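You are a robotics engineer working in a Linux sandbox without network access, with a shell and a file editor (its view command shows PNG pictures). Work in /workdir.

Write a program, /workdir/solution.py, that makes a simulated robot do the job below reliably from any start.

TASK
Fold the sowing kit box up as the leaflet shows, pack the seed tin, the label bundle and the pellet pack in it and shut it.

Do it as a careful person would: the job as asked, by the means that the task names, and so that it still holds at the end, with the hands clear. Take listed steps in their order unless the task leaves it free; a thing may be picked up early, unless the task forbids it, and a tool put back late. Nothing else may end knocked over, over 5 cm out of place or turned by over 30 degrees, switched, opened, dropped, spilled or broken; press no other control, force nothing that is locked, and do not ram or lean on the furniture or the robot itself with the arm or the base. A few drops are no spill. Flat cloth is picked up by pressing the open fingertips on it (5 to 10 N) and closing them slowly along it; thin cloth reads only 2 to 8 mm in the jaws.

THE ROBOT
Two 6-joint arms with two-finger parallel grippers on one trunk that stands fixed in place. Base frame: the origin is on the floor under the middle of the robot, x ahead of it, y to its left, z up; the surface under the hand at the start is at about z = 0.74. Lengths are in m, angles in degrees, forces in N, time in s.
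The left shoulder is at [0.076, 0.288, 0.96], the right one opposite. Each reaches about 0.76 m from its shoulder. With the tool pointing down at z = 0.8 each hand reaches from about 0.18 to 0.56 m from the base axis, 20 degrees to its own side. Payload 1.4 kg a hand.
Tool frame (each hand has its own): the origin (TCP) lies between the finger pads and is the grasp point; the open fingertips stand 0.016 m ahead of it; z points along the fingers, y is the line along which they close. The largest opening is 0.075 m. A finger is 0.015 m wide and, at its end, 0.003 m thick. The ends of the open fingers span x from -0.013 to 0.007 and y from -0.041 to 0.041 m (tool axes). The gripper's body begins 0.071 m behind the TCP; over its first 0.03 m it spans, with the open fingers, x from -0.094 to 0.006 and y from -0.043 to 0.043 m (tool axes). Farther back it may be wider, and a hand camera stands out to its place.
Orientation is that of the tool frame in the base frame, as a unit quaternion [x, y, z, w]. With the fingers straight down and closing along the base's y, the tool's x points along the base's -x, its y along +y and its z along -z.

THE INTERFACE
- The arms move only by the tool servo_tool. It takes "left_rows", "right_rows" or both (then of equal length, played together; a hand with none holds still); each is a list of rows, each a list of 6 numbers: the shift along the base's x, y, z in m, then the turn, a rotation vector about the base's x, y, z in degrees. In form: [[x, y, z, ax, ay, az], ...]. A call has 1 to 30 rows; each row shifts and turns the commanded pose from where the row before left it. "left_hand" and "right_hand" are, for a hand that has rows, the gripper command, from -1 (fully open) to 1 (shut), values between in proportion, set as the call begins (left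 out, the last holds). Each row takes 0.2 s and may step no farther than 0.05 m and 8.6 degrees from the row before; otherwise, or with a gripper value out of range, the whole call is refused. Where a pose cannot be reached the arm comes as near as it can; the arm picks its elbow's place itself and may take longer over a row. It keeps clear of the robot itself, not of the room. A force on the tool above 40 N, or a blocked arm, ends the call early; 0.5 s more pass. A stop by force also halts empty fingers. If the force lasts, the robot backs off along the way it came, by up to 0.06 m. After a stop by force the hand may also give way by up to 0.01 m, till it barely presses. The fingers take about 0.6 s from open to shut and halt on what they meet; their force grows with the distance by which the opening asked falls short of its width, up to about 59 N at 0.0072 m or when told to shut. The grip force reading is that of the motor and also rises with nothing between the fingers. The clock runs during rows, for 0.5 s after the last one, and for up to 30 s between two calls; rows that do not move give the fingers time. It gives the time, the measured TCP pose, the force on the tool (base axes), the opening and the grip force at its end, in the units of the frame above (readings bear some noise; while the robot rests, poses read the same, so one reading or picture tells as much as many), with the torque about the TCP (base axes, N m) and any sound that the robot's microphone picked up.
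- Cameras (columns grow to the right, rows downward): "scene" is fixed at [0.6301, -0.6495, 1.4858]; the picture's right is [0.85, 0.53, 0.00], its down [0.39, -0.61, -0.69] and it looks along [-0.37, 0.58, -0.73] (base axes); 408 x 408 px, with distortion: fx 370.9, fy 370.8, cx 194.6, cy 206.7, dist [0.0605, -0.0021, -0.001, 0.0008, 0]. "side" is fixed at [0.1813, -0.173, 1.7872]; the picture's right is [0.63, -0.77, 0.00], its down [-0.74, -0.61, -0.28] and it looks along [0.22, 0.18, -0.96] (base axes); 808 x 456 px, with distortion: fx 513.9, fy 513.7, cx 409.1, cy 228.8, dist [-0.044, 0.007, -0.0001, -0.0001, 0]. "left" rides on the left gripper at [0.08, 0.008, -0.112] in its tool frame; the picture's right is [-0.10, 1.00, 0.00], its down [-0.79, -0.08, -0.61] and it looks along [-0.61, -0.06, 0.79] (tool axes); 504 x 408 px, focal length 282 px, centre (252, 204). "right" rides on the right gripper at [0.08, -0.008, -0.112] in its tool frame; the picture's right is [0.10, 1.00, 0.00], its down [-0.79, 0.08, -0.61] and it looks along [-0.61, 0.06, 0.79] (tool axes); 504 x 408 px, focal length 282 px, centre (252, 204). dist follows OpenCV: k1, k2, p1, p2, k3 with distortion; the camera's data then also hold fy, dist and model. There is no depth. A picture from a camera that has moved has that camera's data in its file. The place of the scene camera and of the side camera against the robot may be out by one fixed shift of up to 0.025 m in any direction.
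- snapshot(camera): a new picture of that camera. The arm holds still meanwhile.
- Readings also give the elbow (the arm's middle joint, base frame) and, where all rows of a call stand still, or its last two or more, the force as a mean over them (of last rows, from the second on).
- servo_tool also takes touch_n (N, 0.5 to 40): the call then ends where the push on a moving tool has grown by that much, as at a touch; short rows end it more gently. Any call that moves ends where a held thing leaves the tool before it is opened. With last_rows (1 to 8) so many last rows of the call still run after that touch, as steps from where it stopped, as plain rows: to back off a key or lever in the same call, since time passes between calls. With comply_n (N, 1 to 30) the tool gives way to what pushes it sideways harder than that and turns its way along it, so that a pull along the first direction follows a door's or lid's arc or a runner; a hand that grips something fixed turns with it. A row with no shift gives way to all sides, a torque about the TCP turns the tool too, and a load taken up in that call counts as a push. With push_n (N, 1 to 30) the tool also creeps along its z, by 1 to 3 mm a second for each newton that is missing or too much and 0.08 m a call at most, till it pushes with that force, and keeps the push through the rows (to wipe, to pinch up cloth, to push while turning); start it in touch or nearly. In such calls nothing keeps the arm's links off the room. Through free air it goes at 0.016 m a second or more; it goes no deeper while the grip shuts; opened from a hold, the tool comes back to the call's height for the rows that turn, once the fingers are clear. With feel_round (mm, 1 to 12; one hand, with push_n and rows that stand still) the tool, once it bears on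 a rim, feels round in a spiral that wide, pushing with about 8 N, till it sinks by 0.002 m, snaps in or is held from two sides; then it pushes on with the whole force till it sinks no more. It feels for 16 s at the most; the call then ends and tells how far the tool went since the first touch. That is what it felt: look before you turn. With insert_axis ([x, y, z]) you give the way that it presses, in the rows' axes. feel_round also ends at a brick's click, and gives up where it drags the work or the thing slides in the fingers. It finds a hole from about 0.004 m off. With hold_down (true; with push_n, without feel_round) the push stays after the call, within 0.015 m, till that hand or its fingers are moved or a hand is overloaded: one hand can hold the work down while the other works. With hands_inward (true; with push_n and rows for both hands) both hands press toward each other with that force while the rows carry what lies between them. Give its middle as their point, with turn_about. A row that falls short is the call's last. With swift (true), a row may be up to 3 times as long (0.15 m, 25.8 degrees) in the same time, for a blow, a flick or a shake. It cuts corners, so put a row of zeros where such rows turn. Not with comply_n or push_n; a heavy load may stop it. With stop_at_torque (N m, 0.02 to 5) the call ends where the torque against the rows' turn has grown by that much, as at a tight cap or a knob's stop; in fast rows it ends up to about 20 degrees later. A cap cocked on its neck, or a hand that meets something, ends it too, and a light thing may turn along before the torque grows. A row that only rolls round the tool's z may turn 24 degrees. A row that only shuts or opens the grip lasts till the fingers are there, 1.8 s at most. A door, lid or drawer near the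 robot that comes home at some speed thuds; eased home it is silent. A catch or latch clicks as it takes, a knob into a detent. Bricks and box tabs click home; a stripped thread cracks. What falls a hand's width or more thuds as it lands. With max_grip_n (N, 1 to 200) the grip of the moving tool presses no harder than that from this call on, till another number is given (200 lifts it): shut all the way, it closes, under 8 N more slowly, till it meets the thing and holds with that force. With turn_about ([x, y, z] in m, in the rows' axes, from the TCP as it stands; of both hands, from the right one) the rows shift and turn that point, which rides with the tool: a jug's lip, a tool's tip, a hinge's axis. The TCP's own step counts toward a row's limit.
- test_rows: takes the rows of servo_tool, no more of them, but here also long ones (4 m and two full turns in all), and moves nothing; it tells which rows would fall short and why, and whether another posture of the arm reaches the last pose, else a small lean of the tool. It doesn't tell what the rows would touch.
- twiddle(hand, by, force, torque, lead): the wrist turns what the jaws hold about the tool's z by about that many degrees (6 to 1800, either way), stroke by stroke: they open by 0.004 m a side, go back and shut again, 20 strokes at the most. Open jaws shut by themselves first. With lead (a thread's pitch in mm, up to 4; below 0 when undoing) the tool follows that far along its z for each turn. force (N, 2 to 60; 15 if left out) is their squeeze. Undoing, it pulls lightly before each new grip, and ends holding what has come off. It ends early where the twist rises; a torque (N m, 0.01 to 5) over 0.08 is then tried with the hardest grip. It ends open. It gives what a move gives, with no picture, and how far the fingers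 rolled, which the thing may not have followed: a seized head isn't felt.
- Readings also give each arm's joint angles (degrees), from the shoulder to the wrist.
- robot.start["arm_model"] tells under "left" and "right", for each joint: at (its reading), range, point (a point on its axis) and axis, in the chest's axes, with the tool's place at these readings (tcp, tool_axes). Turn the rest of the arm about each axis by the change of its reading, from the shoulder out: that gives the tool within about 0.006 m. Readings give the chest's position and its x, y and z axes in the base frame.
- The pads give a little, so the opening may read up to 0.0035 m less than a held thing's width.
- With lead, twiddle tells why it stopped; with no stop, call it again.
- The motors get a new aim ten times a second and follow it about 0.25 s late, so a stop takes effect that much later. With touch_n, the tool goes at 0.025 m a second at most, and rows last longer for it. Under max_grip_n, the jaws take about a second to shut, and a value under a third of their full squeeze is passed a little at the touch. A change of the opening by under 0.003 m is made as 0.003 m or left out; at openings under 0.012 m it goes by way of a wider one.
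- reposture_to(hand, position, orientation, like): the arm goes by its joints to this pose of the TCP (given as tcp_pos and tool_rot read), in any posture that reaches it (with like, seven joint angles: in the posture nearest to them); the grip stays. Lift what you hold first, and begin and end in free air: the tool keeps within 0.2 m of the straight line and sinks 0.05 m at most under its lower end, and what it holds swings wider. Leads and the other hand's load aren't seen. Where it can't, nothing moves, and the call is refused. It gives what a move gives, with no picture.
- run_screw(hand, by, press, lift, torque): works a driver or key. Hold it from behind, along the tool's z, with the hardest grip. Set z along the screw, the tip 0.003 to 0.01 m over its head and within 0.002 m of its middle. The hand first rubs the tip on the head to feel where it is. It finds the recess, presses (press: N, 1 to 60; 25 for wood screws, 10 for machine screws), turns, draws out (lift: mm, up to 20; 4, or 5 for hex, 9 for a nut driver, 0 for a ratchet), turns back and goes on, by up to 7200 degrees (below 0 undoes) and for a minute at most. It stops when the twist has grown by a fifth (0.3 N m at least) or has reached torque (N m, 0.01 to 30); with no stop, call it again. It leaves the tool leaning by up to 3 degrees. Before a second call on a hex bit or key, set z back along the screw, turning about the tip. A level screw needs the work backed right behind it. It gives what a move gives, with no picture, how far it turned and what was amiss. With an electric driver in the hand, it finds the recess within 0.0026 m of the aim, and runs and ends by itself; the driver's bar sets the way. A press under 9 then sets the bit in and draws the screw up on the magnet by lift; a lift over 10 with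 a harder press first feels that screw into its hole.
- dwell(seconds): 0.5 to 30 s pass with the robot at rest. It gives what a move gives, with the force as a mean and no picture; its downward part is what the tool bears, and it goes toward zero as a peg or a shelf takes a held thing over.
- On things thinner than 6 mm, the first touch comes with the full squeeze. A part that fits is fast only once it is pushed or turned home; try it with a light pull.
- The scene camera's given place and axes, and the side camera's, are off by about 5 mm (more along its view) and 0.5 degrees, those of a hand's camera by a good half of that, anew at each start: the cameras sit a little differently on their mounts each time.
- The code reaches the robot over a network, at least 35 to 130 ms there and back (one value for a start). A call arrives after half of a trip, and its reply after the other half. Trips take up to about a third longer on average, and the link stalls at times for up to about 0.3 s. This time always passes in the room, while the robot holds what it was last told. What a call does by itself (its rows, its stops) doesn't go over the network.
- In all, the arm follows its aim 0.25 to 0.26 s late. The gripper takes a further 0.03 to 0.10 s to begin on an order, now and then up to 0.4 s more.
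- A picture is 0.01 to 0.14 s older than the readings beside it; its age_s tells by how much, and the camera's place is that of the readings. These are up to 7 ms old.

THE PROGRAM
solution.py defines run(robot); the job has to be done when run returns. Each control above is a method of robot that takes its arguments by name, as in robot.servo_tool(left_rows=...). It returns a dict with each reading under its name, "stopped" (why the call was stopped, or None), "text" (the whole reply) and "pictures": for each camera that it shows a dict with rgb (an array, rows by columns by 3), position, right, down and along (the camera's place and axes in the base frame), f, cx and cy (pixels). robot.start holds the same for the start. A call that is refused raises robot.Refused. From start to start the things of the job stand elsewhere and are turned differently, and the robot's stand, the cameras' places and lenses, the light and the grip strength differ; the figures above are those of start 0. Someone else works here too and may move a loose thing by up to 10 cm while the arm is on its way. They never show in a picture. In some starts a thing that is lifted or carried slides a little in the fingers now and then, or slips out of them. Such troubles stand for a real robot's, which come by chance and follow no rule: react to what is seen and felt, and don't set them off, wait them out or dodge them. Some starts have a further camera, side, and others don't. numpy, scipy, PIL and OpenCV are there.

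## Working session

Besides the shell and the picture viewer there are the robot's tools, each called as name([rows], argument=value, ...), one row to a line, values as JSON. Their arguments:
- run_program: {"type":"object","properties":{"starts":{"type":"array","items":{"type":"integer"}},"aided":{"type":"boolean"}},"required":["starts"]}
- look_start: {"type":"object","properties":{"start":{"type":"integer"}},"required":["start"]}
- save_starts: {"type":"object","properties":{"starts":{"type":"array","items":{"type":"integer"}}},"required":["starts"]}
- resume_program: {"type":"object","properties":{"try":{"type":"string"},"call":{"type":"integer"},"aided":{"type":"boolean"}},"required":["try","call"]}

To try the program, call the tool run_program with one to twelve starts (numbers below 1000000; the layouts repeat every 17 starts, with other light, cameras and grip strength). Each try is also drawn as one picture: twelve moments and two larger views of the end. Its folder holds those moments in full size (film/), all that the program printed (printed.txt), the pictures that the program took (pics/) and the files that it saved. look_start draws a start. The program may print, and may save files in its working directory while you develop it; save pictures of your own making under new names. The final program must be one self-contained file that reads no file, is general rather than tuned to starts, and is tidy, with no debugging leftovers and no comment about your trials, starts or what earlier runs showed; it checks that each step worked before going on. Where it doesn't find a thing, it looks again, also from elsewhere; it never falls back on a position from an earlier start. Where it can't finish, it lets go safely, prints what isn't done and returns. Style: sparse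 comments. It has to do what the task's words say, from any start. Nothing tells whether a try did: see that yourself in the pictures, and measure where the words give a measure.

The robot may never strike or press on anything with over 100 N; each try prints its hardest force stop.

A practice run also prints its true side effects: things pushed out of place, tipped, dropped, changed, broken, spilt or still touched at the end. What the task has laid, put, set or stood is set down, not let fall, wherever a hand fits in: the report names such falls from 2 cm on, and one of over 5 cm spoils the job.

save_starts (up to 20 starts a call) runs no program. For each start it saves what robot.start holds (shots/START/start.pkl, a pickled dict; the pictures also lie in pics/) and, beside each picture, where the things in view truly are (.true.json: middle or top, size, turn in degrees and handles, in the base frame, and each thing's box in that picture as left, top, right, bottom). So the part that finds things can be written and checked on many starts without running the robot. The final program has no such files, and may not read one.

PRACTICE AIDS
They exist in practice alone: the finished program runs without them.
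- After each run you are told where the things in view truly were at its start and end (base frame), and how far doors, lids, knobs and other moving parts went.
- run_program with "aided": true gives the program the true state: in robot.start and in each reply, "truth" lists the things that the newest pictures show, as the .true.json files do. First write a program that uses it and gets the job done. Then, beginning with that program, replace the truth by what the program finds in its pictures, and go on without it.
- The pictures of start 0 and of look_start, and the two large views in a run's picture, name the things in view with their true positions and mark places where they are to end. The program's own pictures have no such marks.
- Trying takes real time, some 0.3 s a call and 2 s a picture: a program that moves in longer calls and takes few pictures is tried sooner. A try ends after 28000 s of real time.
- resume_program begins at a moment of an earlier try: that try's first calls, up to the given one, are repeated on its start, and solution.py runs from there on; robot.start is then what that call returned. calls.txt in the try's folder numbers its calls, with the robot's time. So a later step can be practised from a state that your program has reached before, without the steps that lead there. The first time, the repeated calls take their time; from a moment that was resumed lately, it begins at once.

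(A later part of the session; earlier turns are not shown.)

```bash
cd /workdir; wc -l src/*.py; cp -r src /tmp/src_ctx10; cat mk; ls runs | tail -20; cat dev/shim.py
```

```text
   180 src/a_kin.py
   171 src/b_box.py
   128 src/c_arms.py
   387 src/d_eyes.py
   120 src/e_job.py
   368 src/f_two.py
   186 src/g_lid.py
   174 src/h_items.py
    90 src/i_look.py
   124 src/j_main.py
  1928 total
#!/bin/bash
# mk 'python options' [start] [run call]
export OMP_NUM_THREADS=1 OPENBLAS_NUM_THREADS=1
cd /workdir; python - "$3" "$4" > /tmp/state.py <<'P'
import sys,glob,pickle
b=None
if sys.argv[1]:
    f=open(glob.glob(f'runs/{sys.argv[1]}*/states.pkl')[0],'rb')
    try:
        while True:
            d=pickle.load(f)
            if d['n']==int(sys.argv[2]): b=pickle.dumps(d)
    except EOFError: pass
    assert b
print('\nSTATE_BYTES =',repr(b))
P
cat src/*.py /tmp/state.py dev/shim.py > solution.py
if [ -f "$1" ]; then cat "$1" >> solution.py; else echo "$1" >> solution.py; fi
if [ "$2" != "-" ]; then python dev/dry.py ${2:-0}; else python -m py_compile solution.py; fi
052_start0
053_start0
054_start0
055_start0
056_start0
057_start0
058_start0
058_start13
058_start16
058_start6
059_start0
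059_start13
059_start16
060_start0
061_start0
061_start13
061_start16
061_start4
061_start8
062_start0


import pickle, time
from PIL import Image
np.set_printoptions(precision=4, suppress=True, linewidth=170)
OFF0 = {'left': np.array([-0.6, -0.09, 0.01, -0.27, 2.12, -2.8]), 'right': np.array([0.29, 0.12, 0.14, 0.64, -1.96, -2.59])}
_f = None
MOCK = globals().get('MOCK', False)
STATE = pickle.loads(STATE_BYTES) if STATE_BYTES else None
def say(*a):
    global _f
    if _f is None: _f = open('out.txt', 'w')
    print(*a, file=_f, flush=True)
def fmt(v, n=1): return '[' + ' '.join(f'{x:.{n}f}' for x in v) + ']'
SHORT = {n: ''.join(w[0] for w in n.split()).upper() for n in PANELS}
class Spy:
    def __init__(s, robot):
        s.robot = robot; s.start = robot.start; s.Refused = robot.Refused; s.n = 0; s.truth = {}; s.fresh = {}; s.job = None; s.log = []; s.last = robot.start; s.verbose = True; s.note(robot.start); s.prev = ''
        s.aim = {h: (np.array(s.start[h + '_tcp_pos']), Rot.from_quat(s.start[h + '_tool_rot']).as_matrix()) for h in HANDS}; s.states = {}
        if STATE: s.n = STATE['n']; s.aim = dict(STATE['aim']); s.truth = {**STATE['truth'], **s.truth}
    def keep(s):
        j = s.job
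        s.pics = pickle.dumps({h: {k: v for k, v in s.start['pictures'][h].items() if k != 'rgb'} for h in HANDS})
        pickle.dump(dict(n=s.n, aim=dict(s.aim), truth=dict(s.truth), holder=j.holder, held_at=j.held_at, pictures=s.pics, job=plain(j),
                         reading={k: v for k, v in s.last.items() if k not in ('pictures', 'text', 'truth')}), open('states.pkl', 'ab'))
    def note(s, r):
        t = r.get('truth')
        if t: s.fresh = {x['name'].replace('sowing kit box ', ''): x for x in t}; s.truth.update(s.fresh)
    def box(s):
        b = s.truth['sowing kit box']; c = b['centre']
        A = [(PANELS[k][1][:2], np.array(s.fresh[k]['pivot'][:2]) - c[:2]) for k in ('left side', 'right side', 'back wall', 'front wall') if k in s.fresh]
        y2 = np.degrees(np.arctan2(sum(a[0] * b[1] - a[1] * b[0] for a, b in A), sum(a @ b for a, b in A))) if A else b['yaw']
        return Box(c[0], c[1], b['yaw'] + 0.5 * np.clip(wrap(y2 - b['yaw']), -1, 1), {n: s.truth[n]['now'] if n in s.truth and n != 'base' else 0.0 for n in PANELS})
    def state(s):
        if 'sowing kit box' not in s.truth: return ''
        b = s.box(); t = s.truth['sowing kit box']['tilt']
        return f'box {b.x*1e3:.0f} {b.y*1e3:.0f} {b.yaw:.1f}' + (f' tilt{t}' if t else ''), {SHORT[n]: round(a) for n, a in b.angles.items()}
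    def servo_tool(s, **k):
        r = s.robot.servo_tool(**k); s.n += 1; s.note(r); s.last = r
        for h in HANDS:
            if True:
                p, R = s.aim[h]
                for row in k.get(h + '_rows', []): p = p + row[:3]; R = Rot.from_rotvec(row[3:], degrees=True).as_matrix() @ R
                s.aim[h] = (np.array(r[h + '_tcp_pos']), Rot.from_quat(r[h + '_tool_rot']).as_matrix()) if r['stopped'] else (p, R)
        s.keep()
        odd = [f'{k}: {str(v)[:90]}' for k, v in r.items() if k not in s.start and 'joints allow' not in k and 'mean force' not in k and 'so far' not in k]
        if s.verbose or odd:
            o = f'#{s.n}'; st = s.state()
            for h in HANDS:
                if h + '_rows' in k and s.job:
                    a = s.job.arms; a.reading = r; b = s.box() if st else s.job.box
                    o += f" {h[0].upper()}{fmt(b.local(a.point(h, NOSE)) * 1e3, 0) if b else ''} w{r[h + '_width'] * 1e3:.0f} f{fmt(-np.array(r[h + '_force']) @ (b.axes if b else np.eye(3)), 0)}"
            if st:
                if s.prev:
                    o += ' ' + ' '.join(f'{n}={a}' for n, a in st[1].items() if a != s.prev[1][n]) + (' ' + st[0] if st[0] != s.prev[0] else '')
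                s.prev = st
            if any('would meet' in x for x in odd):
                a = s.job.arms; P = {}
                for h in HANDS:
                    p, R = a.aim[h]
                    for row in k.get(h + '_rows', []): p = p + row[:3]; R = Rot.from_rotvec(row[3:], degrees=True).as_matrix() @ R
                    P[h] = arm_spheres(h, ik(h, p, R, NOMINAL)[0], a.width(h))
                odd.append(f'GAP {sphere_gap(*P.values()):.3f} trunk {min(trunk_gap(x) for x in P.values()):.3f}')
            say(o, *odd)
        return r
    def reposture_to(s, hand, position, orientation):
        r = s.robot.reposture_to(hand=hand, position=position, orientation=orientation); s.n += 1; s.note(r); s.last = r
        s.aim[hand] = np.array(position), Rot.from_quat(orientation).as_matrix(); s.keep()
        say(f'#{s.n} reposture', hand, fmt((np.array(r[hand + '_tcp_pos']) - position) * 1e3), r['stopped']); return r
    def snapshot(s, camera):
        r = s.robot.snapshot(camera=camera); s.n += 1; s.note(r); s.shot = r; s.keep(); return r
    def photo(s, camera, name):
        r = s.snapshot(camera); Image.fromarray(r['pictures'][camera]['rgb']).save(name + '.png')
        s.log.append((camera, name, {k: v for k, v in {**s.last, **r}.items() if k != 'text'})); pickle.dump(s.log, open('log.pkl', 'wb'))
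    def summary(s):
        st = s.state(); say('==', st[0], ' '.join(f'{n}={a}' for n, a in st[1].items() if a))
OPT = dict(trust=True, until=None, verbose=True)
def plain(j):
    e = j.eyes
    return dict(box=(j.box.x, j.box.y, j.box.yaw, dict(j.box.angles)), home=j.home and (j.home.x, j.home.y, j.home.yaw), table=j.table,
                leaflet=(j.leaflet.middle - j.leaflet.half * j.leaflet.axes[:, 1], j.leaflet.middle + j.leaflet.half * j.leaflet.axes[:, 1]),
                items={n: (i.place, i.yaw) for n, i in j.items.items()}, flags=(j.seated, j.calibrated), 
                eyes=(e.rig, e.known, e.certainty, dict(e.tints), e.mounts), adrift=dict(j.arms.adrift))
def restore(j, d):
    j.box = Box(*d['box']); j.home = d['home'] and Box(*d['home']); j.table = d['table']; j.leaflet = Leaflet(*d['leaflet'])
    j.items = {n: Item(n, *v) for n, v in d['items'].items()}; j.seated, j.calibrated = d['flags']
    e = j.eyes; j.arms.adrift = dict(d['adrift'])
    if len(d['eyes'][0]) == 24:
        e.tints, e.mounts = d['eyes'][3:]; e.rig = e.known = np.concatenate([np.r_[r[:6], np.zeros(5), r[6:]] for r in d['eyes'][0].reshape(2, 12)])
    else: e.rig, e.known, e.certainty, e.tints, e.mounts = d['eyes']
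    if j.home: MEASURED.update(e.builds())
def record(kind, **k):
    pickle.dump(dict(kind=kind, **k), open('rec.pkl', 'ab'))
class Stop(Exception): pass
class DevJob(Job):
    def __init__(j, robot):
        j.spy = spy = Spy(robot); spy.verbose = OPT['verbose']; j.shots = []; j.seen = {}
        if STATE and 'left' not in spy.start.get('pictures', {}) or STATE: spy.start = {**spy.start, 'pictures': pickle.loads(STATE['pictures'])}
        Job.__init__(j, spy); spy.job = j
        if MOCK: robot.job = j
        take = j.eyes.take
        def taking(hand):
            v = take(hand); r = spy.shot; p = dict(r['pictures'][hand]); p['rgb'] = cv2.imencode('.png', np.asarray(p['rgb']))[1].tobytes()
            j.shots.append((hand, p, j.arms.width(hand))); j.seen.update(spy.fresh if r.get('truth') else {}); return v
        j.eyes.take = taking
        if STATE: restore(j, STATE['job']); j.arms.aim = dict(STATE['aim']); j.holder = STATE['holder']; j.held_at = STATE['held_at']
    def noted(j, kind, fn, *a, **extra):
        j.shots, j.seen = [], {}; before = plain(j); t = time.process_time()
        try: return fn(j, *a)
        finally:
            record(kind, n=j.spy.n, doing=j.doing, before=before, after=plain(j), shots=j.shots, truth=dict(j.spy.truth), seen=list(j.seen), **extra)
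            b = j.box; o = f'{kind.upper()} #{j.spy.n} t{j.spy.last["t"]:.0f} cpu{time.process_time() - t:.1f} box {b.x*1e3:.0f} {b.y*1e3:.0f} {b.yaw:.1f}'
            if 'sowing kit box' in j.spy.truth:
                T = j.spy.box(); o += f' err {(b.x-T.x)*1e3:.1f} {(b.y-T.y)*1e3:.1f} {wrap(b.yaw-T.yaw):.1f}'
                o += ' ' + ' '.join(f"{SHORT[n]}={T.angles[n]:.0f}" + ('' if n in j.seen else '?') + (f'({b.angles[n]-T.angles[n]:+.0f})' if abs(b.angles[n]-T.angles[n]) > 1.5 else '') for n in PANELS if max(abs(T.angles[n]), abs(b.angles[n])) > 1.5)
                for n, i in j.items.items():
                    if n in j.seen and (kind != 'look' or np.linalg.norm(i.place[:2] - j.seen[n]['centre'][:2]) > 0.006): o += f" {n[-6:]}{fmt((i.place[:2] - j.seen[n]['centre'][:2]) * 1e3, 0)}" + ('' if i.round else f"{wrap(i.yaw - j.seen[n]['yaw'], 180):.0f}")
                if OPT['trust'] and kind == 'look' and not MOCK: j.box = (T if np.hypot(b.x - T.x, b.y - T.y) > 0.007 or abs(wrap(b.yaw - T.yaw)) > 2 else b).bent({n: T.angles[n] if n in j.seen else b.angles[n] for n in PANELS})
            else: o += ' ' + ' '.join(f'{SHORT[n]}={a:.0f}' for n, a in b.angles.items() if abs(a) > 1.5)
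            say(o, *[f'MISSING {n}' for n in SIZES if n not in j.items]); j.spy.keep()
    def survey(j):
        if STATE: return
        j.noted('survey', Job.survey); d = plain(j)
        xs = np.arange(0.1, 0.45, 0.002); ys = np.arange(-0.7, 0, 0.002)
        say('  leaflet', *[fmt(p[:2], 3) for p in d['leaflet']], 'near', round(xs[np.argmax(j.on_table(np.c_[xs, 0 * xs]) > 0)], 3), 'right', round(ys[np.argmax(j.on_table(np.c_[0 * ys + 0.42, ys]) > 0)], 3), 'home', fmt(d['home'], 3), 'rig', *[fmt(r[:9]) for r in j.eyes.rig.reshape(2, -1)])
    def calibrate(j):
        j.noted('calibrate', Job.calibrate); say('  rig', *[fmt(r) for r in j.eyes.rig.reshape(2, -1)])
    def look(j, changed=(), loose=()): j.noted('look', Job.look, changed, loose, changed=list(changed), loose=list(loose))
    def look_again(j, hand, item): return j.noted('hover', Job.look_again, hand, item, name=item.name)
    def search(j, name): j.noted('search', Job.search, name, name=name)
    def steps(j):
        for step in Job.steps(j):
            if OPT['until'] and re.search(OPT['until'], step[0]): raise Stop
            yield step
def run(robot):
    job = DevJob(robot)
    try: job.work(); say('DONE')
    except Stop: say('STOPPED')
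    except Trouble as trouble:
        say('FAILED', job.doing, trouble); job.recover()
    except Exception:
        import traceback; say('CRASH', traceback.format_exc())
        if MOCK: raise
```

```bash
cd /workdir; cat src/e_job.py src/f_two.py
```

```text
PARK = {'left': vec(15, 0, 100, 60, 0, 0), 'right': vec(-15, 0, 100, 60, 0, 0)}
FRONT = ['front wall', 'wall top', 'inner wall']
NOSE = vec(0.0015, 0, TIP)
CORNERS = np.array([NOSE + (x, y, 0) for x in (-0.0055, 0.0055) for y in (-0.003, 0.003)])
GRASP = vec(0, 0, 0.012)
GRIP = 18
SLIP = 0.26
INSIDE = [(0, 0.04), (0.03, 0.04), (-0.03, 0.04), (0, 0.1)]
FLOOR = [(0, -0.015), (0, -0.03), (0, 0), (0.02, -0.02), (-0.02, -0.02)]
DRAG_SPOTS = [('base', (0, 0)), ('lid', (0, 0.2)), ('front wall', (0, -0.1)), ('inner wall', (0, -0.155)), ('lid', (0, 0.25)),
              ('back wall', (0, 0.1)), ('lid', (0.05, 0.2)), ('lid', (-0.05, 0.2)), ('base', (0.04, -0.02)), ('base', (-0.04, -0.02))]
PLACES = {'seed tin': (-0.034, 0, 0), 'label bundle': (0, 0.047, 0), 'pellet pack': (0.03, -0.004, 90)}


def astride(out, roll, lean, flip):
    """Tool axes with the jaws across a crease: rolled about it and leant along it."""
    along = np.cross(out, EZ)
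    z = -EZ * cosd(lean) + along * sind(lean)
    return rot(along, roll) @ np.c_[np.cross(flip * out, z), flip * out, z]


def leaning(azimuth, tilt, spin):
    """Tool axes with the fingers down and the hand leant toward an azimuth."""
    return rot(EZ, azimuth) @ rot(EY, tilt) @ rot(EZ, spin - azimuth) @ DOWN


def upright_axes():
    R = leaning(*grid(range(0, 360, 45), (0, 15, 30, 42), range(0, 360, 30)))
    return R[np.unique(np.round(R.reshape(-1, 9), 3) + 0.0, axis=0, return_index=True)[1]]


UPRIGHT = upright_axes()
LOWEST = CORNERS[np.argmin(UPRIGHT[:, 2] @ CORNERS.T, axis=1)]


def low_corner(R):
    return 0.0015 + np.clip(-R[2, 0] * 0.05, -0.0055, 0.0055)


def moved(hand, q, shift):
    """Joint angles with the tool shifted, or raised at the shoulder where that is out of reach."""
    p, R = fk(hand, q)
    there, margin = ik(hand, p + shift, R)
    return there if margin > 1 else np.clip(q + vec(0, -150, 0, 0, 0, 0) * shift[2], *LIMITS.T)


def worth(room):
    """The first millimetres of room count most, and with none it cannot be done."""
    return np.where(room > 0, 20 * np.tanh(np.maximum(room, 0) / 9), -np.inf)


class Job:
    def __init__(self, robot):
        self.arms = Arms(robot)
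        self.eyes = Eyes(self.arms)
        self.box = Box(0.4, 0.15, 0)
        self.leaflet = Leaflet(vec(0.53, -0.15, TABLE), vec(0.53, 0.6, TABLE))
        self.table, self.home, self.items = None, None, {}
        self.holder, self.held_at, self.taken = None, None, None
        self.seated, self.calibrated, self.doing = False, False, 'find the box'

    def rooms(self, hand, q, width, slabs=(), tip=0.012):
        """How much room each posture leaves to the trunk, the table, the leaflet and the things, in steps of 2 mm."""
        p, R = fk(hand, q)
        spheres = arm_spheres(hand, q, width)
        gap = np.minimum(trunk_gap(spheres), (spheres[..., 18:, 2] - spheres[..., 18:, 3]).min(-1) - TABLE)
        shape = hand_points(hand, round(width, 3))
        shape = shape[shape[:, 2] < TIP - tip]
        points = p[..., None, :] + shape @ np.swapaxes(R, -1, -2)
        gap = np.minimum(gap, ((points[..., 2] - TABLE) / np.clip((TIP - shape[:, 2]) / 0.1, 0.12, 1)).min(-1))
        gap = np.minimum(gap, self.leaflet.gap(spheres))
        slabs = list(slabs) + [item.slab() for name, item in self.items.items() if name != self.taken]
        return 500 * np.minimum(gap, 3 * (slab_gap(points, slabs) - 0.002))

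    def room(self, hand, q, width, slabs=(), other=None, tip=0.012):
        other = self.arms.spheres(OTHER[hand]) if other is None else other
        return min(self.rooms(hand, q, width, slabs, tip).min(), 500 * sphere_gap(arm_spheres(hand, q, width), other).min())

    def choose(self, options, what):
        """The option with most room. Each is (cost, hand, joints, margin, keywords for room, result)."""
        best, result = -np.inf, None
        for cost, hand, q, margin, keywords, value in sorted(options, key=lambda o: o[0] - min(o[3], 20)):
            if min(margin, 20) - cost <= best or margin < 2:
                continue
            room = min(margin, 20, self.room(hand, q, **keywords))
            if room > 0 and room - cost > best:
                best, result = room - cost, value
        if result is None:
            raise OutOfReach(f'no way to reach {what}')
        return result

    def travel(self, hand, goal, width=None, rest=0):
        """Through free air to the joint angles of the goal."""
        arms = self.arms
        start = arms.aimed(hand)
        opening = max(arms.width(hand), width or 0)

        aside = 0.07 * SIDE[hand] * EY
        vias = [[], [PARK[hand]]] + [[moved(hand, goal, aside + (x, 0, 0.03))] for x in (0, -0.05, 0.05)]
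        best = None
        for height, via in itertools.product((0, 0.04, 0.08, 0.14), vias):
            knots = [start, moved(hand, start, height * EZ), *via, moved(hand, goal, height * EZ), goal]
            path = np.vstack([np.linspace(a, b, int(np.abs(b - a).max() / 5) + 2)[1:] for a, b in zip(knots, knots[1:])])
            room = min(self.room(hand, path, opening, self.box.slabs(), tip=-0.1), 12)
            if best is None or room - 0.03 * len(path) > best[0]:
                best = room - 0.03 * len(path), path, room
            if room == 12:
                break
        ends = self.room(hand, vec(start, goal), opening, self.box.slabs(), tip=-0.1)
        if best[2] < min(ends, 0) - 1:
            raise Trouble(f'no free way for the {hand} hand')
        arms.move(hand, np.vstack([best[1]] + [goal] * rest), width, step=0.045, turn=8, max_grip_n=200)

    def park(self, hand):
        if np.abs(self.arms.aimed(hand) - PARK[hand]).max() > 3:
            self.travel(hand, PARK[hand])
        if self.arms.adrift[hand]:
            self.arms.rehome(hand, PARK[hand])

    def stances(self, hand, spots, states, press):
        """Ways to press on the card with shut fingers, the best first: quality, joints, place, axes and corner."""
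        places = self.box.world(np.c_[spots, np.full(len(spots), CARD)])
        q, margin = ik(hand, places[:, None] - apply(UPRIGHT, LOWEST), UPRIGHT)
        spot, i = np.nonzero(margin > 7)
        q = q[spot, i]
        room = np.minimum(np.minimum(margin[spot, i] - 4, 20), self.rooms(hand, q, 0, raised(states)))
        quality = room - 0.3 * spot - 8 * (1 + UPRIGHT[i, 2, 2]) - np.maximum(press - most_press(hand, q, LOWEST[i]), 0)
        best = np.argsort(np.where(room > 3, -quality, np.inf))[:min((room > 3).sum(), 300)]
        return quality[best], q[best], places[spot[best]], UPRIGHT[i[best]], LOWEST[i[best]]

    def pair(self, works, spots, states, press, push, what):
        """The best way for one hand to work while the other holds against its push.
        Works are (room, cost, hand, joints, aimed joints, width, result)."""
        best, result, holds = -np.inf, None, {}
        for room, cost, hand, q, aims, width, value in sorted(works, key=lambda w: w[1] - worth(w[0]))[:120]:
            other = OTHER[hand]
            if worth(room) - cost <= best:
                break
            if other not in holds:
                quality, joints, *stance = self.stances(other, spots, states, press)
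                aimed = pressing(other, *stance, press, -0.65 * push * (1, 1, 0))
                holds[other] = np.minimum(quality, joint_room(aimed) + 4), arm_spheres(other, joints, 0), arm_spheres(other, aimed, 0), stance
            quality, spheres, aimed, (places, R, corners) = holds[other]
            middle = fk(hand, q)[0].mean(0)
            twist = np.abs(np.cross(middle - places, push)[:, 2])
            crossed = np.maximum(SIDE[hand] * (places[:, 1] - middle[1]) + 0.04, 0)
            merit = 0.4 * quality - 240 * np.maximum(twist - 0.25, 0) ** 2 - 100 * crossed - 8 - cost
            k = np.flatnonzero(worth(room) + merit > best)
            if len(k):
                way = np.vstack([q, *[moved(hand, q[n], 0.06 * EZ) for n in (0, len(q) // 2)]])
                gap = np.minimum(sphere_gap(arm_spheres(hand, way, width), spheres[k]).min(0) - 0.012,
                                 sphere_gap(arm_spheres(hand, aims, width), aimed[k]).min(0) + 0.002)
                total = worth(np.minimum(500 * gap, room)) + merit[k]
                if total.max() > best:
                    best, i = total.max(), k[np.argmax(total)]
                    result = value, (other, places[i], R[i], corners[i], press), best
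        if result is None:
            raise OutOfReach(f'no way to reach {what} with both hands')
        return result

    def hold(self, hand, place, R, point, press):
        arms = self.arms
        self.travel(hand, solve(hand, place + 0.07 * EZ, R, point), 0)
        lead = arms.settle(hand, place + 0.008 * EZ, R, point, 0.003)
        arms.move(hand, solve(hand, place + lead, R, point, -3 * EZ), step=0.004)
        place = np.r_[arms.point(hand, point)[:2], place[2]]
        arms.move(hand, pressing(hand, place, R, point, press), step=0.012)
        self.holder = hand, place, R, point, press
        self.held_at = arms.point(hand, point)

    def let_go(self):
        if not self.holder:
            return
        hand, place, R, point, _ = self.holder
        self.holder = None
        place = np.r_[self.arms.point(hand, point)[:2], place[2]]
        self.arms.move(hand, [solve(hand, place + h * EZ, R, point) for h in (0, 0.02, 0.07)], step=0.02)

    def slid(self):
        hand, _, _, point, _ = self.holder
        return (self.arms.point(hand, point) - self.held_at) * (1, 1, 0)

    def bear(self, hand, path, push, width=None, share=0.65, **options):
        """Moves the working hand while the holding one takes up its push."""
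        other, place, R, corner, press = self.holder
        paths = {hand: path, other: [pressing(other, place, R, corner, press, -share * push * (1, 1, 0))]}
        self.arms.run(paths, None if width is None else {hand: width}, **{'step': 0.012, **options})

    def follow(self, hand, places, R, point, forces, widths=None, limit=14, stride=0.008, **options):
        """Leads a point of the tool along places on the box, a stride ahead of where it has got to."""
        arms = self.arms
        way = np.r_[0, np.cumsum(np.linalg.norm(np.diff(places, axis=0), axis=1))]
        lead, felt, goal, stuck = np.zeros(6), forces[0], 0, 0
        for _ in range(int(2 * way[-1] / stride) + 6):
            aim = solve(hand, places[goal] + self.slid(), R[goal], point[goal], forces[goal]) + lead
            self.bear(hand, [aim], felt, None if widths is None else widths[goal], **options)
            here, felt = arms.point(hand, point[goal]) - self.slid(), arms.force(hand, point[goal])
            at = np.argmin(np.linalg.norm(places - here, axis=1))
            say('      err', goal, at, fmt((places[goal] - here) @ self.box.axes * 1e3, 0), 'slid', fmt(self.slid() @ self.box.axes * 1e3, 0), 'ff', fmt(forces[goal] @ self.box.axes), 'felt', fmt(felt @ self.box.axes))
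            stuck += np.linalg.norm(felt) > limit or -felt[2] > most_press(hand, arms.joints(hand), point[goal]) - 1
            if way[at] > way[-1] - 0.0015 or stuck > 1:
                break
            if not stuck:
                lead += 0.75 * (solve(hand, places[goal] + self.slid(), R[goal], point[goal]) - arms.joints(hand))
                goal = min(np.searchsorted(way, way[at] + stride), len(way) - 1)
        return at

    def touching(self, box, name, spot, R, shape):
        """Where the tool must be to touch the outer face of a panel with its nose over a spot; and the point that touches."""
        _, crease, out, outline = PANELS[name]
        axes, t = box.frames()[name]
        local = axes.T @ R
        p = np.r_[spot, 0] - local @ shape[0]
        points = p[:, None] + shape @ np.swapaxes(local, 1, 2)
        over = ((points[..., :2] > outline.min(0) - 0.007) & (points[..., :2] < outline.max(0) + 0.007)).all(-1)
        depth = np.where(over, points[..., 2], -1)
        p[:, 2] -= depth.max(1)
        weight = np.exp((depth - depth.max(1, keepdims=True)) / 0.0005)
        return p @ axes.T + t, (weight @ shape) / weight.sum(1, keepdims=True)

    def pushing(self, box, creases, place):
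        """The force at a place that holds these creases as the box has them."""
        levers = [np.cross(axis, place - point) for point, axis in map(box.hinge, creases)]
        moments = [self.box.spring(n, box.angles[n]) for n in creases]
        return np.linalg.lstsq(np.r_[levers, 0.006 * np.eye(3)], np.r_[moments, 0, 0, 0], rcond=None)[0]

    def take_hold(self, stance):
        self.park(OTHER[stance[0]])
        self.hold(*stance)

    def push(self, name, states, spot, creases, spots, press=20):
        """Pushes a panel through these states with shut fingers."""
        box, arms = self.box, self.arms
        angles = vec(*[s.angles[name] for s in states])
        way = box.hinge(name)[1][2]
        turns = (0, 0.45, 0.8) if abs(way) > 0.5 else (0,)
        azimuth, tilt, spin, turn = grid(range(0, 360, 45), (0, 15, 30, 42), range(0, 360, 30), turns)
        shape, works = finger_points(0), []
        for hand in HANDS:
            keep = np.arange(len(spin))
            score = np.full(len(spin), 20.0)
            cost = 0.08 * tilt
            joints = np.zeros((len(spin), 6, 6))
            for k, n in enumerate(np.linspace(0, len(states) - 1, 6).round().astype(int)):
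                R = leaning(azimuth[keep], tilt[keep], spin[keep] + way * turn[keep] * angles[n])
                p, point = self.touching(states[n], name, spot, R, shape)
                joints[keep, k], margin = ik(hand, p, R)
                ok = margin > 4
                keep, margin, point = keep[ok], margin[ok], point[ok]
                room = self.rooms(hand, joints[keep, k], 0, states[n].slabs([name]), tip=-1)
                score[keep] = np.minimum(score[keep], np.minimum(margin, room))
                stand_off = apply(R[ok], point - NOSE) @ states[n].frames()[name][0][:, 2]
                cost[keep] += (140 if k < 4 else 50) * np.maximum(stand_off - 0.008, 0)
                keep = keep[score[keep] > 2]
            works += [(score[i], cost[i], hand, joints[i], joints[i], 0, (hand, i)) for i in keep]
        middle = states[len(states) // 2]
        place = middle.frames()[name][0] @ np.r_[spot, 0] + middle.frames()[name][1]
        (hand, i), stance, _ = self.pair(works, spots, states[::len(states) // 4], press, self.pushing(middle, creases, place), 'the ' + name)
        say(name, hand, azimuth[i], tilt[i], spin[i], turn[i], 'hold', stance[0], fmt(box.local(stance[1]) * 1e3), fmt(-stance[2][:, 2], 2))
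        R = leaning(azimuth[i], tilt[i], spin[i] + way * turn[i] * angles)
        p, point = map(np.concatenate, zip(*[self.touching(s, name, spot, r[None], shape) for s, r in zip(states, R)]))
        places = p + apply(R, point)
        say('   contact', fmt(np.linalg.norm(point - NOSE, axis=1)[::6] * 1e3, 0), fmt([1e3 * (r @ (c - NOSE)) @ s.frames()[name][0][:, 2] for r, c, s in zip(R, point, states)][::6], 0))
< truncated lines 266-272 >
...> rest_after(angles[-1]) - 35)[::-4]
        path = [solve(hand, places[k], R[k], point[k]) for k in back]
        last = back[-1]
        arms.move(hand, path + [solve(hand, places[last] + 0.05 * EZ, R[last], point[last])], step=0.02)

    def fold_ear(self, name, bend, spots):
        box = self.box
        side, crease, out, _ = PANELS[name]
        spot = vec(np.sign(crease[0]) * 0.099, crease[1] + 0.044 * out[1])
        states = [box.bent({name: a, side: np.interp(a, (0, 40, 150), (box.angles[side], min(box.angles[side], 81), min(box.angles[side], 81) - 4))}) for a in np.linspace(box.angles[name], bend, 49)]
        self.push(name, states, spot, [name], spots)
        self.box = box.bent({name: rest_after(bend)})

    def right_side(self, name, spots):
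        box = self.box
        states = [box.bent({name: a}) for a in np.linspace(box.angles[name], 92, 13)]
        self.push(name, states, vec(np.sign(PANELS[name][1][0]) * 0.118, 0), [name], spots)

    def astride_works(self, out, states, places, rolls, points, widths, forces, skip, cost=0.0):
        """The ways to lead a finger along places with the jaws across a crease."""
        works = []
        for hand, flip, lean in itertools.product(HANDS, (1, -1), range(-40, 41, 10)):
            R, point = self.astride_tool(out, rolls, points, flip, lean)
            q, margin = ik(hand, places - apply(R, point), R)
            if margin.min() > 3:
                aims = solve(hand, places, R, point, forces)
                room = min(self.rooms(hand, a, w, s.slabs(skip)) for a, w, s in zip(q, widths, states))
                room = min(room, margin.min(), joint_room(aims).min() + 4, 500 * trunk_gap(arm_spheres(hand, aims, WIDE)).min() + 4, 20)
                works.append((room, 0.15 * abs(lean) + cost, hand, q, aims, np.mean(widths), (hand, flip, lean, q)))
        return works

    def astride_tool(self, out, rolls, points, flip, lean):
        corner = low_corner(self.box.axes @ astride(out, 0, lean, flip))
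        return self.box.axes @ astride(out, rolls, lean, flip), points * (1, flip, 1) + corner * EX

    def edge_path(self, name, states, spot, rolls, widths, bites):
        """How the outer finger carries a flap by its edge through these states, its tip so far below that edge."""
        _, crease, out, _ = PANELS[name]
        frames = [s.frames()[name] for s in states]
        edge = crease + spot * np.cross(out, EZ) + reach_of(name) * out - CARD / 2 * EZ
        edges, radial = vec(*[t + R @ edge for R, t in frames]), vec(*[R @ out for R, _ in frames])
        slope = wrap(np.degrees(np.arctan2(radial[:, 2], radial @ self.box.axes @ out)) - 90) + 90
        bites = np.minimum(bites, np.where(slope < 90, (edges[:, 2] - TABLE - 0.004) / cosd(rolls), 1))
        down = np.where((slope > 90 + rolls)[:, None], radial, rot(self.box.hinge(name)[1], rolls) @ EZ)
        return edges - bites[:, None] * down, np.c_[0 * widths, widths / 2, 0 * widths + TIP], edges, radial

    def wall_path(self, name, angles, spot, last_roll):
        states = [self.box.bent({name: a}) for a in angles]
        rolls, widths = np.interp(angles, (50, 130), (-10, last_roll)), np.interp(angles, (45, 90), (0.05, 0.02))
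        places, points, edges, radial = self.edge_path(name, states, spot, rolls, widths, np.interp(angles, (80, 130), (0.015, 0.008)))
        forces = vec(*[0.8 * self.pushing(s, [name], p) for s, p in zip(states, edges)])
        return states, places, rolls, points, widths, forces - np.interp(angles, (20, 55), (4.5, 0))[:, None] * radial

    def fold_over(self, name, bend, spots, holds):
        """Bends a flap whose edge is off the table right over, so that it springs back to upright."""
        arms, out = self.arms, PANELS[name][2]
        works = []
        for spot, last_roll in itertools.product(spots, (-25, -10, 10)):
            path = self.wall_path(name, np.linspace(self.box.angles[name], bend, 7), spot, last_roll)
            found = self.astride_works(out, *path, self.box.flat() + [name], 0.05 * abs(last_roll + 10) + 40 * abs(spot - spots[0]))
            works += [(*w[:6], (*w[6], spot, last_roll)) for w in found]
        (hand, flip, lean, q, spot, last_roll), stance, _ = self.pair(works, holds, path[0], 16, path[5][1], 'the ' + name)
        say(name, hand, flip, lean, spot, last_roll, 'hold', stance[0], fmt(self.box.local(stance[1]) * 1e3), fmt(-stance[2][:, 2] @ self.box.axes, 2))
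        self.take_hold(stance)
        angles = np.linspace(self.box.angles[name], bend, 61)
        states, places, rolls, points, widths, forces = self.wall_path(name, angles, spot, last_roll)
        R, point = self.astride_tool(out, rolls, points, flip, lean)
        self.come_to(hand, places[0] + 0.01 * self.box.axes @ out, R[0], point[0], widths[0])
        at = self.follow(hand, places, R, point, forces, widths, limit=27)
        back = np.flatnonzero((angles > min(rest_after(angles[at]) - 15, angles[at] - 8)) & (angles <= angles[at]))[::-4]
        self.leave(hand, places[back], R[back], point[back], 0.04)
        self.box = self.box.bent({name: max(rest_after(angles[at]), self.box.angles[name])})

    def come_to(self, hand, place, R, point, width):
        self.travel(hand, solve(hand, place + self.slid() + 0.06 * EZ, R, point), width)
        self.arms.settle(hand, place + self.slid(), R, point, 0.003)

    def leave(self, hand, places, R, point, width=None):
        path = [solve(hand, p + self.slid(), r, c) for p, r, c in zip(places, R, point)]
        self.bear(hand, path + [solve(hand, places[-1] + self.slid() + 0.055 * EZ, R[-1], point[-1])], np.zeros(3), width, step=0.02)

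    def front(self, wall, over):
        top = np.interp(over, (0, 120, 180), (0, 25, 65))
        return self.box.but(front_wall=wall, wall_top=top, inner_wall=over - top)

    def raise_front(self, holds):
        arms, angles = self.arms, self.box.angles
        first, begun = angles['front wall'], angles['wall top'] + angles['inner wall']
        wall = np.linspace(first, 92, 61)
        states = [self.front(a, np.interp(a, (first, first + 12, 92), (begun, max(begun, 42), max(begun, 58)))) for a in wall]
        rolls, widths = 0 * wall - 25, 0 * wall + 0.04
        places, points, edges, _ = self.edge_path('inner wall', states, 0, rolls, widths, np.interp(wall, (40, 70), (0.026, 0.018)))
        forces = vec(*[0.8 * self.pushing(s, FRONT, p) for s, p in zip(states, edges)])
        path = [a[::10] for a in (states, places, rolls, points, widths, forces)]
        (hand, flip, lean, q), stance, _ = self.pair(self.astride_works(-EY, *path, FRONT), holds, path[0], 14, forces[30], 'the front wall')
        say('front', hand, flip, lean, 'hold', stance[0], fmt(self.box.local(stance[1]) * 1e3), fmt(-stance[2][:, 2] @ self.box.axes, 2))
        self.take_hold(stance)
        R, point = self.astride_tool(-EY, rolls, points, flip, lean)
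        self.come_to(hand, places[0] - 0.012 * self.box.axes[:, 1], R[0], point[0], 0.04)
        at = self.follow(hand, places, R, point, forces, widths, limit=9, stride=0.012)
        back = np.arange(at, min(at - 1, 14), -4)
        self.leave(hand, places[back], R[back], point[back])
        self.box = self.front(rest_after(wall[at]), 25)

    def roll_path(self):
        """The inner fingertip bears on the inner wall while the outer finger comes to back the front wall."""
        angles = self.box.angles
        first, begun = angles['front wall'], angles['wall top'] + angles['inner wall']
        hooked = begun > 70
        wall = np.r_[np.linspace(first, 91, 30), np.full(41, 91)]
        over = np.r_[np.interp(range(30), (18, 29), (begun, max(begun, 50))), np.linspace(max(begun, 50), 180, 42)[1:]]
        rolls = np.interp(over, (100, 150, 180), (-25, 0, 8))
        states = [self.front(a, b) for a, b in zip(wall, over)]
        frames = [s.frames() for s in states]
        hover = np.interp(wall, (80, 91), (0.006 * hooked, 0))
        places = vec(*[f['inner wall'][0] @ (0, y, -h) + f['inner wall'][1] for f, h, y in zip(frames, hover, np.interp(over, (90, 150), (-0.165, -0.17)))])
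        outside = vec(*[np.linspace((0, -0.08, 0), (0, -0.1255, 0), 46) @ f['front wall'][0].T + f['front wall'][1] for f in frames])
        spans = (outside - places[:, None]) @ self.box.axes @ astride(-EY, rolls, 0, 1)
        widths = np.where(spans[..., 2] < 0.003, spans[..., 1], 0).max(1)
        widths = widths if hooked else np.maximum(widths, np.interp(over, (90, 135), (0.056, 0.025), right=0))
        forces = vec(*[0.8 * self.pushing(s, FRONT[int(a > 85):], p) for s, a, p in zip(states, wall, places)])
        if hooked:
            forces[:30] = np.linspace(1, 4, 30)[:, None] * self.box.axes[:, 1]
        backed = np.clip((over - 110) / 25, 0, 1)[:, None]
        points = np.c_[0 * widths, -widths / 2 - np.interp(over, (60, 120), (0.003, 0)), 0 * widths + TIP]
        return states, places, rolls, points, widths, forces * (1 - backed) - 4 * backed * EZ

    def roll_front(self, holds):
        """Rolls the wall over the ears and rocks it, lightly held, till its tabs drop into their slots."""
        arms = self.arms
        states, places, rolls, points, widths, forces = whole = self.roll_path()
        path = [a[::10] for a in whole]
        works = [(w[0], 4 * w[1], *w[2:]) for w in self.astride_works(-EY, *path, FRONT + ['left front ear', 'right front ear', 'base'])]
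        (hand, flip, lean, q), stance, total = self.pair(works, holds, path[0], 14, path[5][3], 'the front wall')
        say('roll', round(total, 1), hand, flip, lean, 'hold', stance[0], fmt(self.box.local(stance[1]) * 1e3), fmt(-stance[2][:, 2] @ self.box.axes, 2))
        self.take_hold(stance)
        R, point = self.astride_tool(-EY, rolls, points, flip, lean)
        self.come_to(hand, places[0] - 0.014 * self.box.axes[:, 1] + 0.004 * EZ, R[0], point[0], widths[0])
        self.follow(hand, places, R, point, forces, widths, limit=20, max_grip_n=22)
        axis, place = self.box.hinge('front wall')[1], np.r_[arms.point(hand, NOSE)[:2], TABLE + 0.011]
        arms.jaws(hand, 0.0125)
        for roll, press in ((-4, 5), (0, 7), (4, 7), (6, 8), (0, 7), (-4, 7), (-8, 3)):
            self.bear(hand, [solve(hand, place, rot(axis, roll) @ R[-1], NOSE, -press * EZ)] * 2, np.zeros(3))
        R = rot(axis, -8) @ R[-1]
        place = arms.point(hand, NOSE) + 0.003 * EZ
        arms.move(hand, solve(hand, place, R, NOSE))
        arms.jaws(hand, 0.035)
        arms.move(hand, [solve(hand, place + h * EZ, R, NOSE) for h in (0.03, 0.08)], step=0.015)
        self.box, self.seated = self.box.but(front_wall=90, wall_top=78, inner_wall=102), False

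    def seat_front(self):
        """Presses on top of the rolled wall, so that its tabs click home."""
        box, options = self.box, []
        place = box.world(vec(0, -0.072, 0.052))
        for hand, azimuth, tilt, spin in itertools.product(HANDS, range(0, 360, 45), (0, 10, 20), (90, 270)):
            R = box.axes @ leaning(azimuth, tilt, spin)
            q, margin = ik(hand, place - R @ NOSE, R)
            keywords = dict(width=0, other=arm_spheres(OTHER[hand], PARK[OTHER[hand]], WIDE))
            options.append((0.3 * tilt + max(25 - most_press(hand, q, NOSE), 0), hand, q[None], margin, keywords, (hand, R)))
        hand, R = self.choose(options, 'the top of the front wall')
        self.take_hold((hand, place, R, NOSE, 6))
        for press in (12, 19, 26):
            self.arms.move(hand, pressing(hand, self.holder[1], R, NOSE, press), step=0.012)
        self.box, self.seated = box.but(front_wall=90, wall_top=87, inner_wall=92), True

    def lift_edge(self, name, spots):
        """One fingertip pins the card beside a crease while the other catches the flap's edge and rolls it up."""
        arms, box = self.arms, self.box
        _, crease, out, _ = PANELS[name]
        inset = 0.0035 if name == 'inner wall' else 0.009
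        width, span = reach_of(name) + inset + 0.011, reach_of(name) * cosd(box.angles[name]) + inset
        parked = {h: arm_spheres(OTHER[h], PARK[OTHER[h]], WIDE) for h in HANDS}

        def pad(R, flip, opening, share=1.0):
            return vec(low_corner(R), -flip * (opening / 2 + 0.001) * (2 * share - 1), TIP)

        options = []
        for hand, flip, lean, spot, top in itertools.product(HANDS, (1, -1), range(-30, 31, 10), spots, (55, 48, 42)):
            place = box.world(crease + spot * np.cross(out, EZ) - inset * out + CARD / 2 * EZ)
            R = box.axes @ astride(out, np.linspace(-3, top, 4), lean, flip)
            point = pad(R[0], flip, width)
            q, margin = ik(hand, place - R @ point, R)
            if margin.min() > 2:
                aims = pressing(hand, place, R, point, 20)
                margin = min(margin.min(), joint_room(aims).min() + 3, 500 * trunk_gap(arm_spheres(hand, aims, WIDE)).min())
                weak = max(19 - most_press(hand, q[0], point), 0)
                cost = 0.25 * abs(lean) + 30 * abs(spot - spots[0]) + 1.5 * weak + (55 - top) ** 2 / 30
                keywords = dict(width=width, slabs=box.slabs(box.flat() + [name]), other=parked[hand])
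                options.append((cost, hand, q, margin, keywords, (hand, flip, lean, top, place)))
        hand, flip, lean, top, place = self.choose(options, 'the ' + name)
        say('lift', name, hand, flip, lean, top, fmt(box.local(place) * 1e3))
        axis, flat = box.hinge(name)[1], box.angles[name] < 5
        R = box.axes @ astride(out, -2.6 if flat else 2, lean, flip)

        def at(place, roll, opening, press, share=1.0):
            axes, point = rot(axis, roll) @ R, pad(R, flip, opening, share)
            return pressing(hand, place + axes @ (point - pad(R, flip, opening)), axes, point, press)

        def anchor():
            return arms.point(hand, pad(R, flip, arms.width(hand)))

        self.park(OTHER[hand])
        self.travel(hand, at(place + 0.06 * EZ, 0, width, 0), width)
        lead = arms.settle(hand, place + 0.008 * EZ, R, pad(R, flip, width))
        arms.move(hand, at(place + lead, 0, width, 2), step=0.004)
        arms.move(hand, at(np.r_[anchor()[:2], place[2]], 0, width, 19, 0.6 if flat else 1), step=0.012)
        arms.move(hand, at(anchor(), 0, span, 19, 0.75 if flat else 1), 0, step=0.002, max_grip_n=16)
        held = arms.jaws(hand, 0, 16, wait=2)
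        say('  shut', round(held * 1e3, 1), 'expected', round(span * 1e3, 1))
        place, rolls = anchor(), np.linspace(0, top + 3, 20)
        if held > 0.02:
            arms.move(hand, [at(place, a, held - 0.007 * a / top, 19) for a in rolls[1:]])
        roll = rolls[-1] * (held > 0.02)
        arms.move(hand, at(anchor(), roll, width, 5), width, step=0.003, max_grip_n=200)
        place = anchor() - 0.004 * box.axes @ out
        arms.move(hand, [at(place + h * EZ, roll * share, width, 0) for h, share in ((0.006, 1), (0.012, 0.6), (0.03, 0.2), (0.07, 0))])
        self.box = box.bent({name: 17})
```

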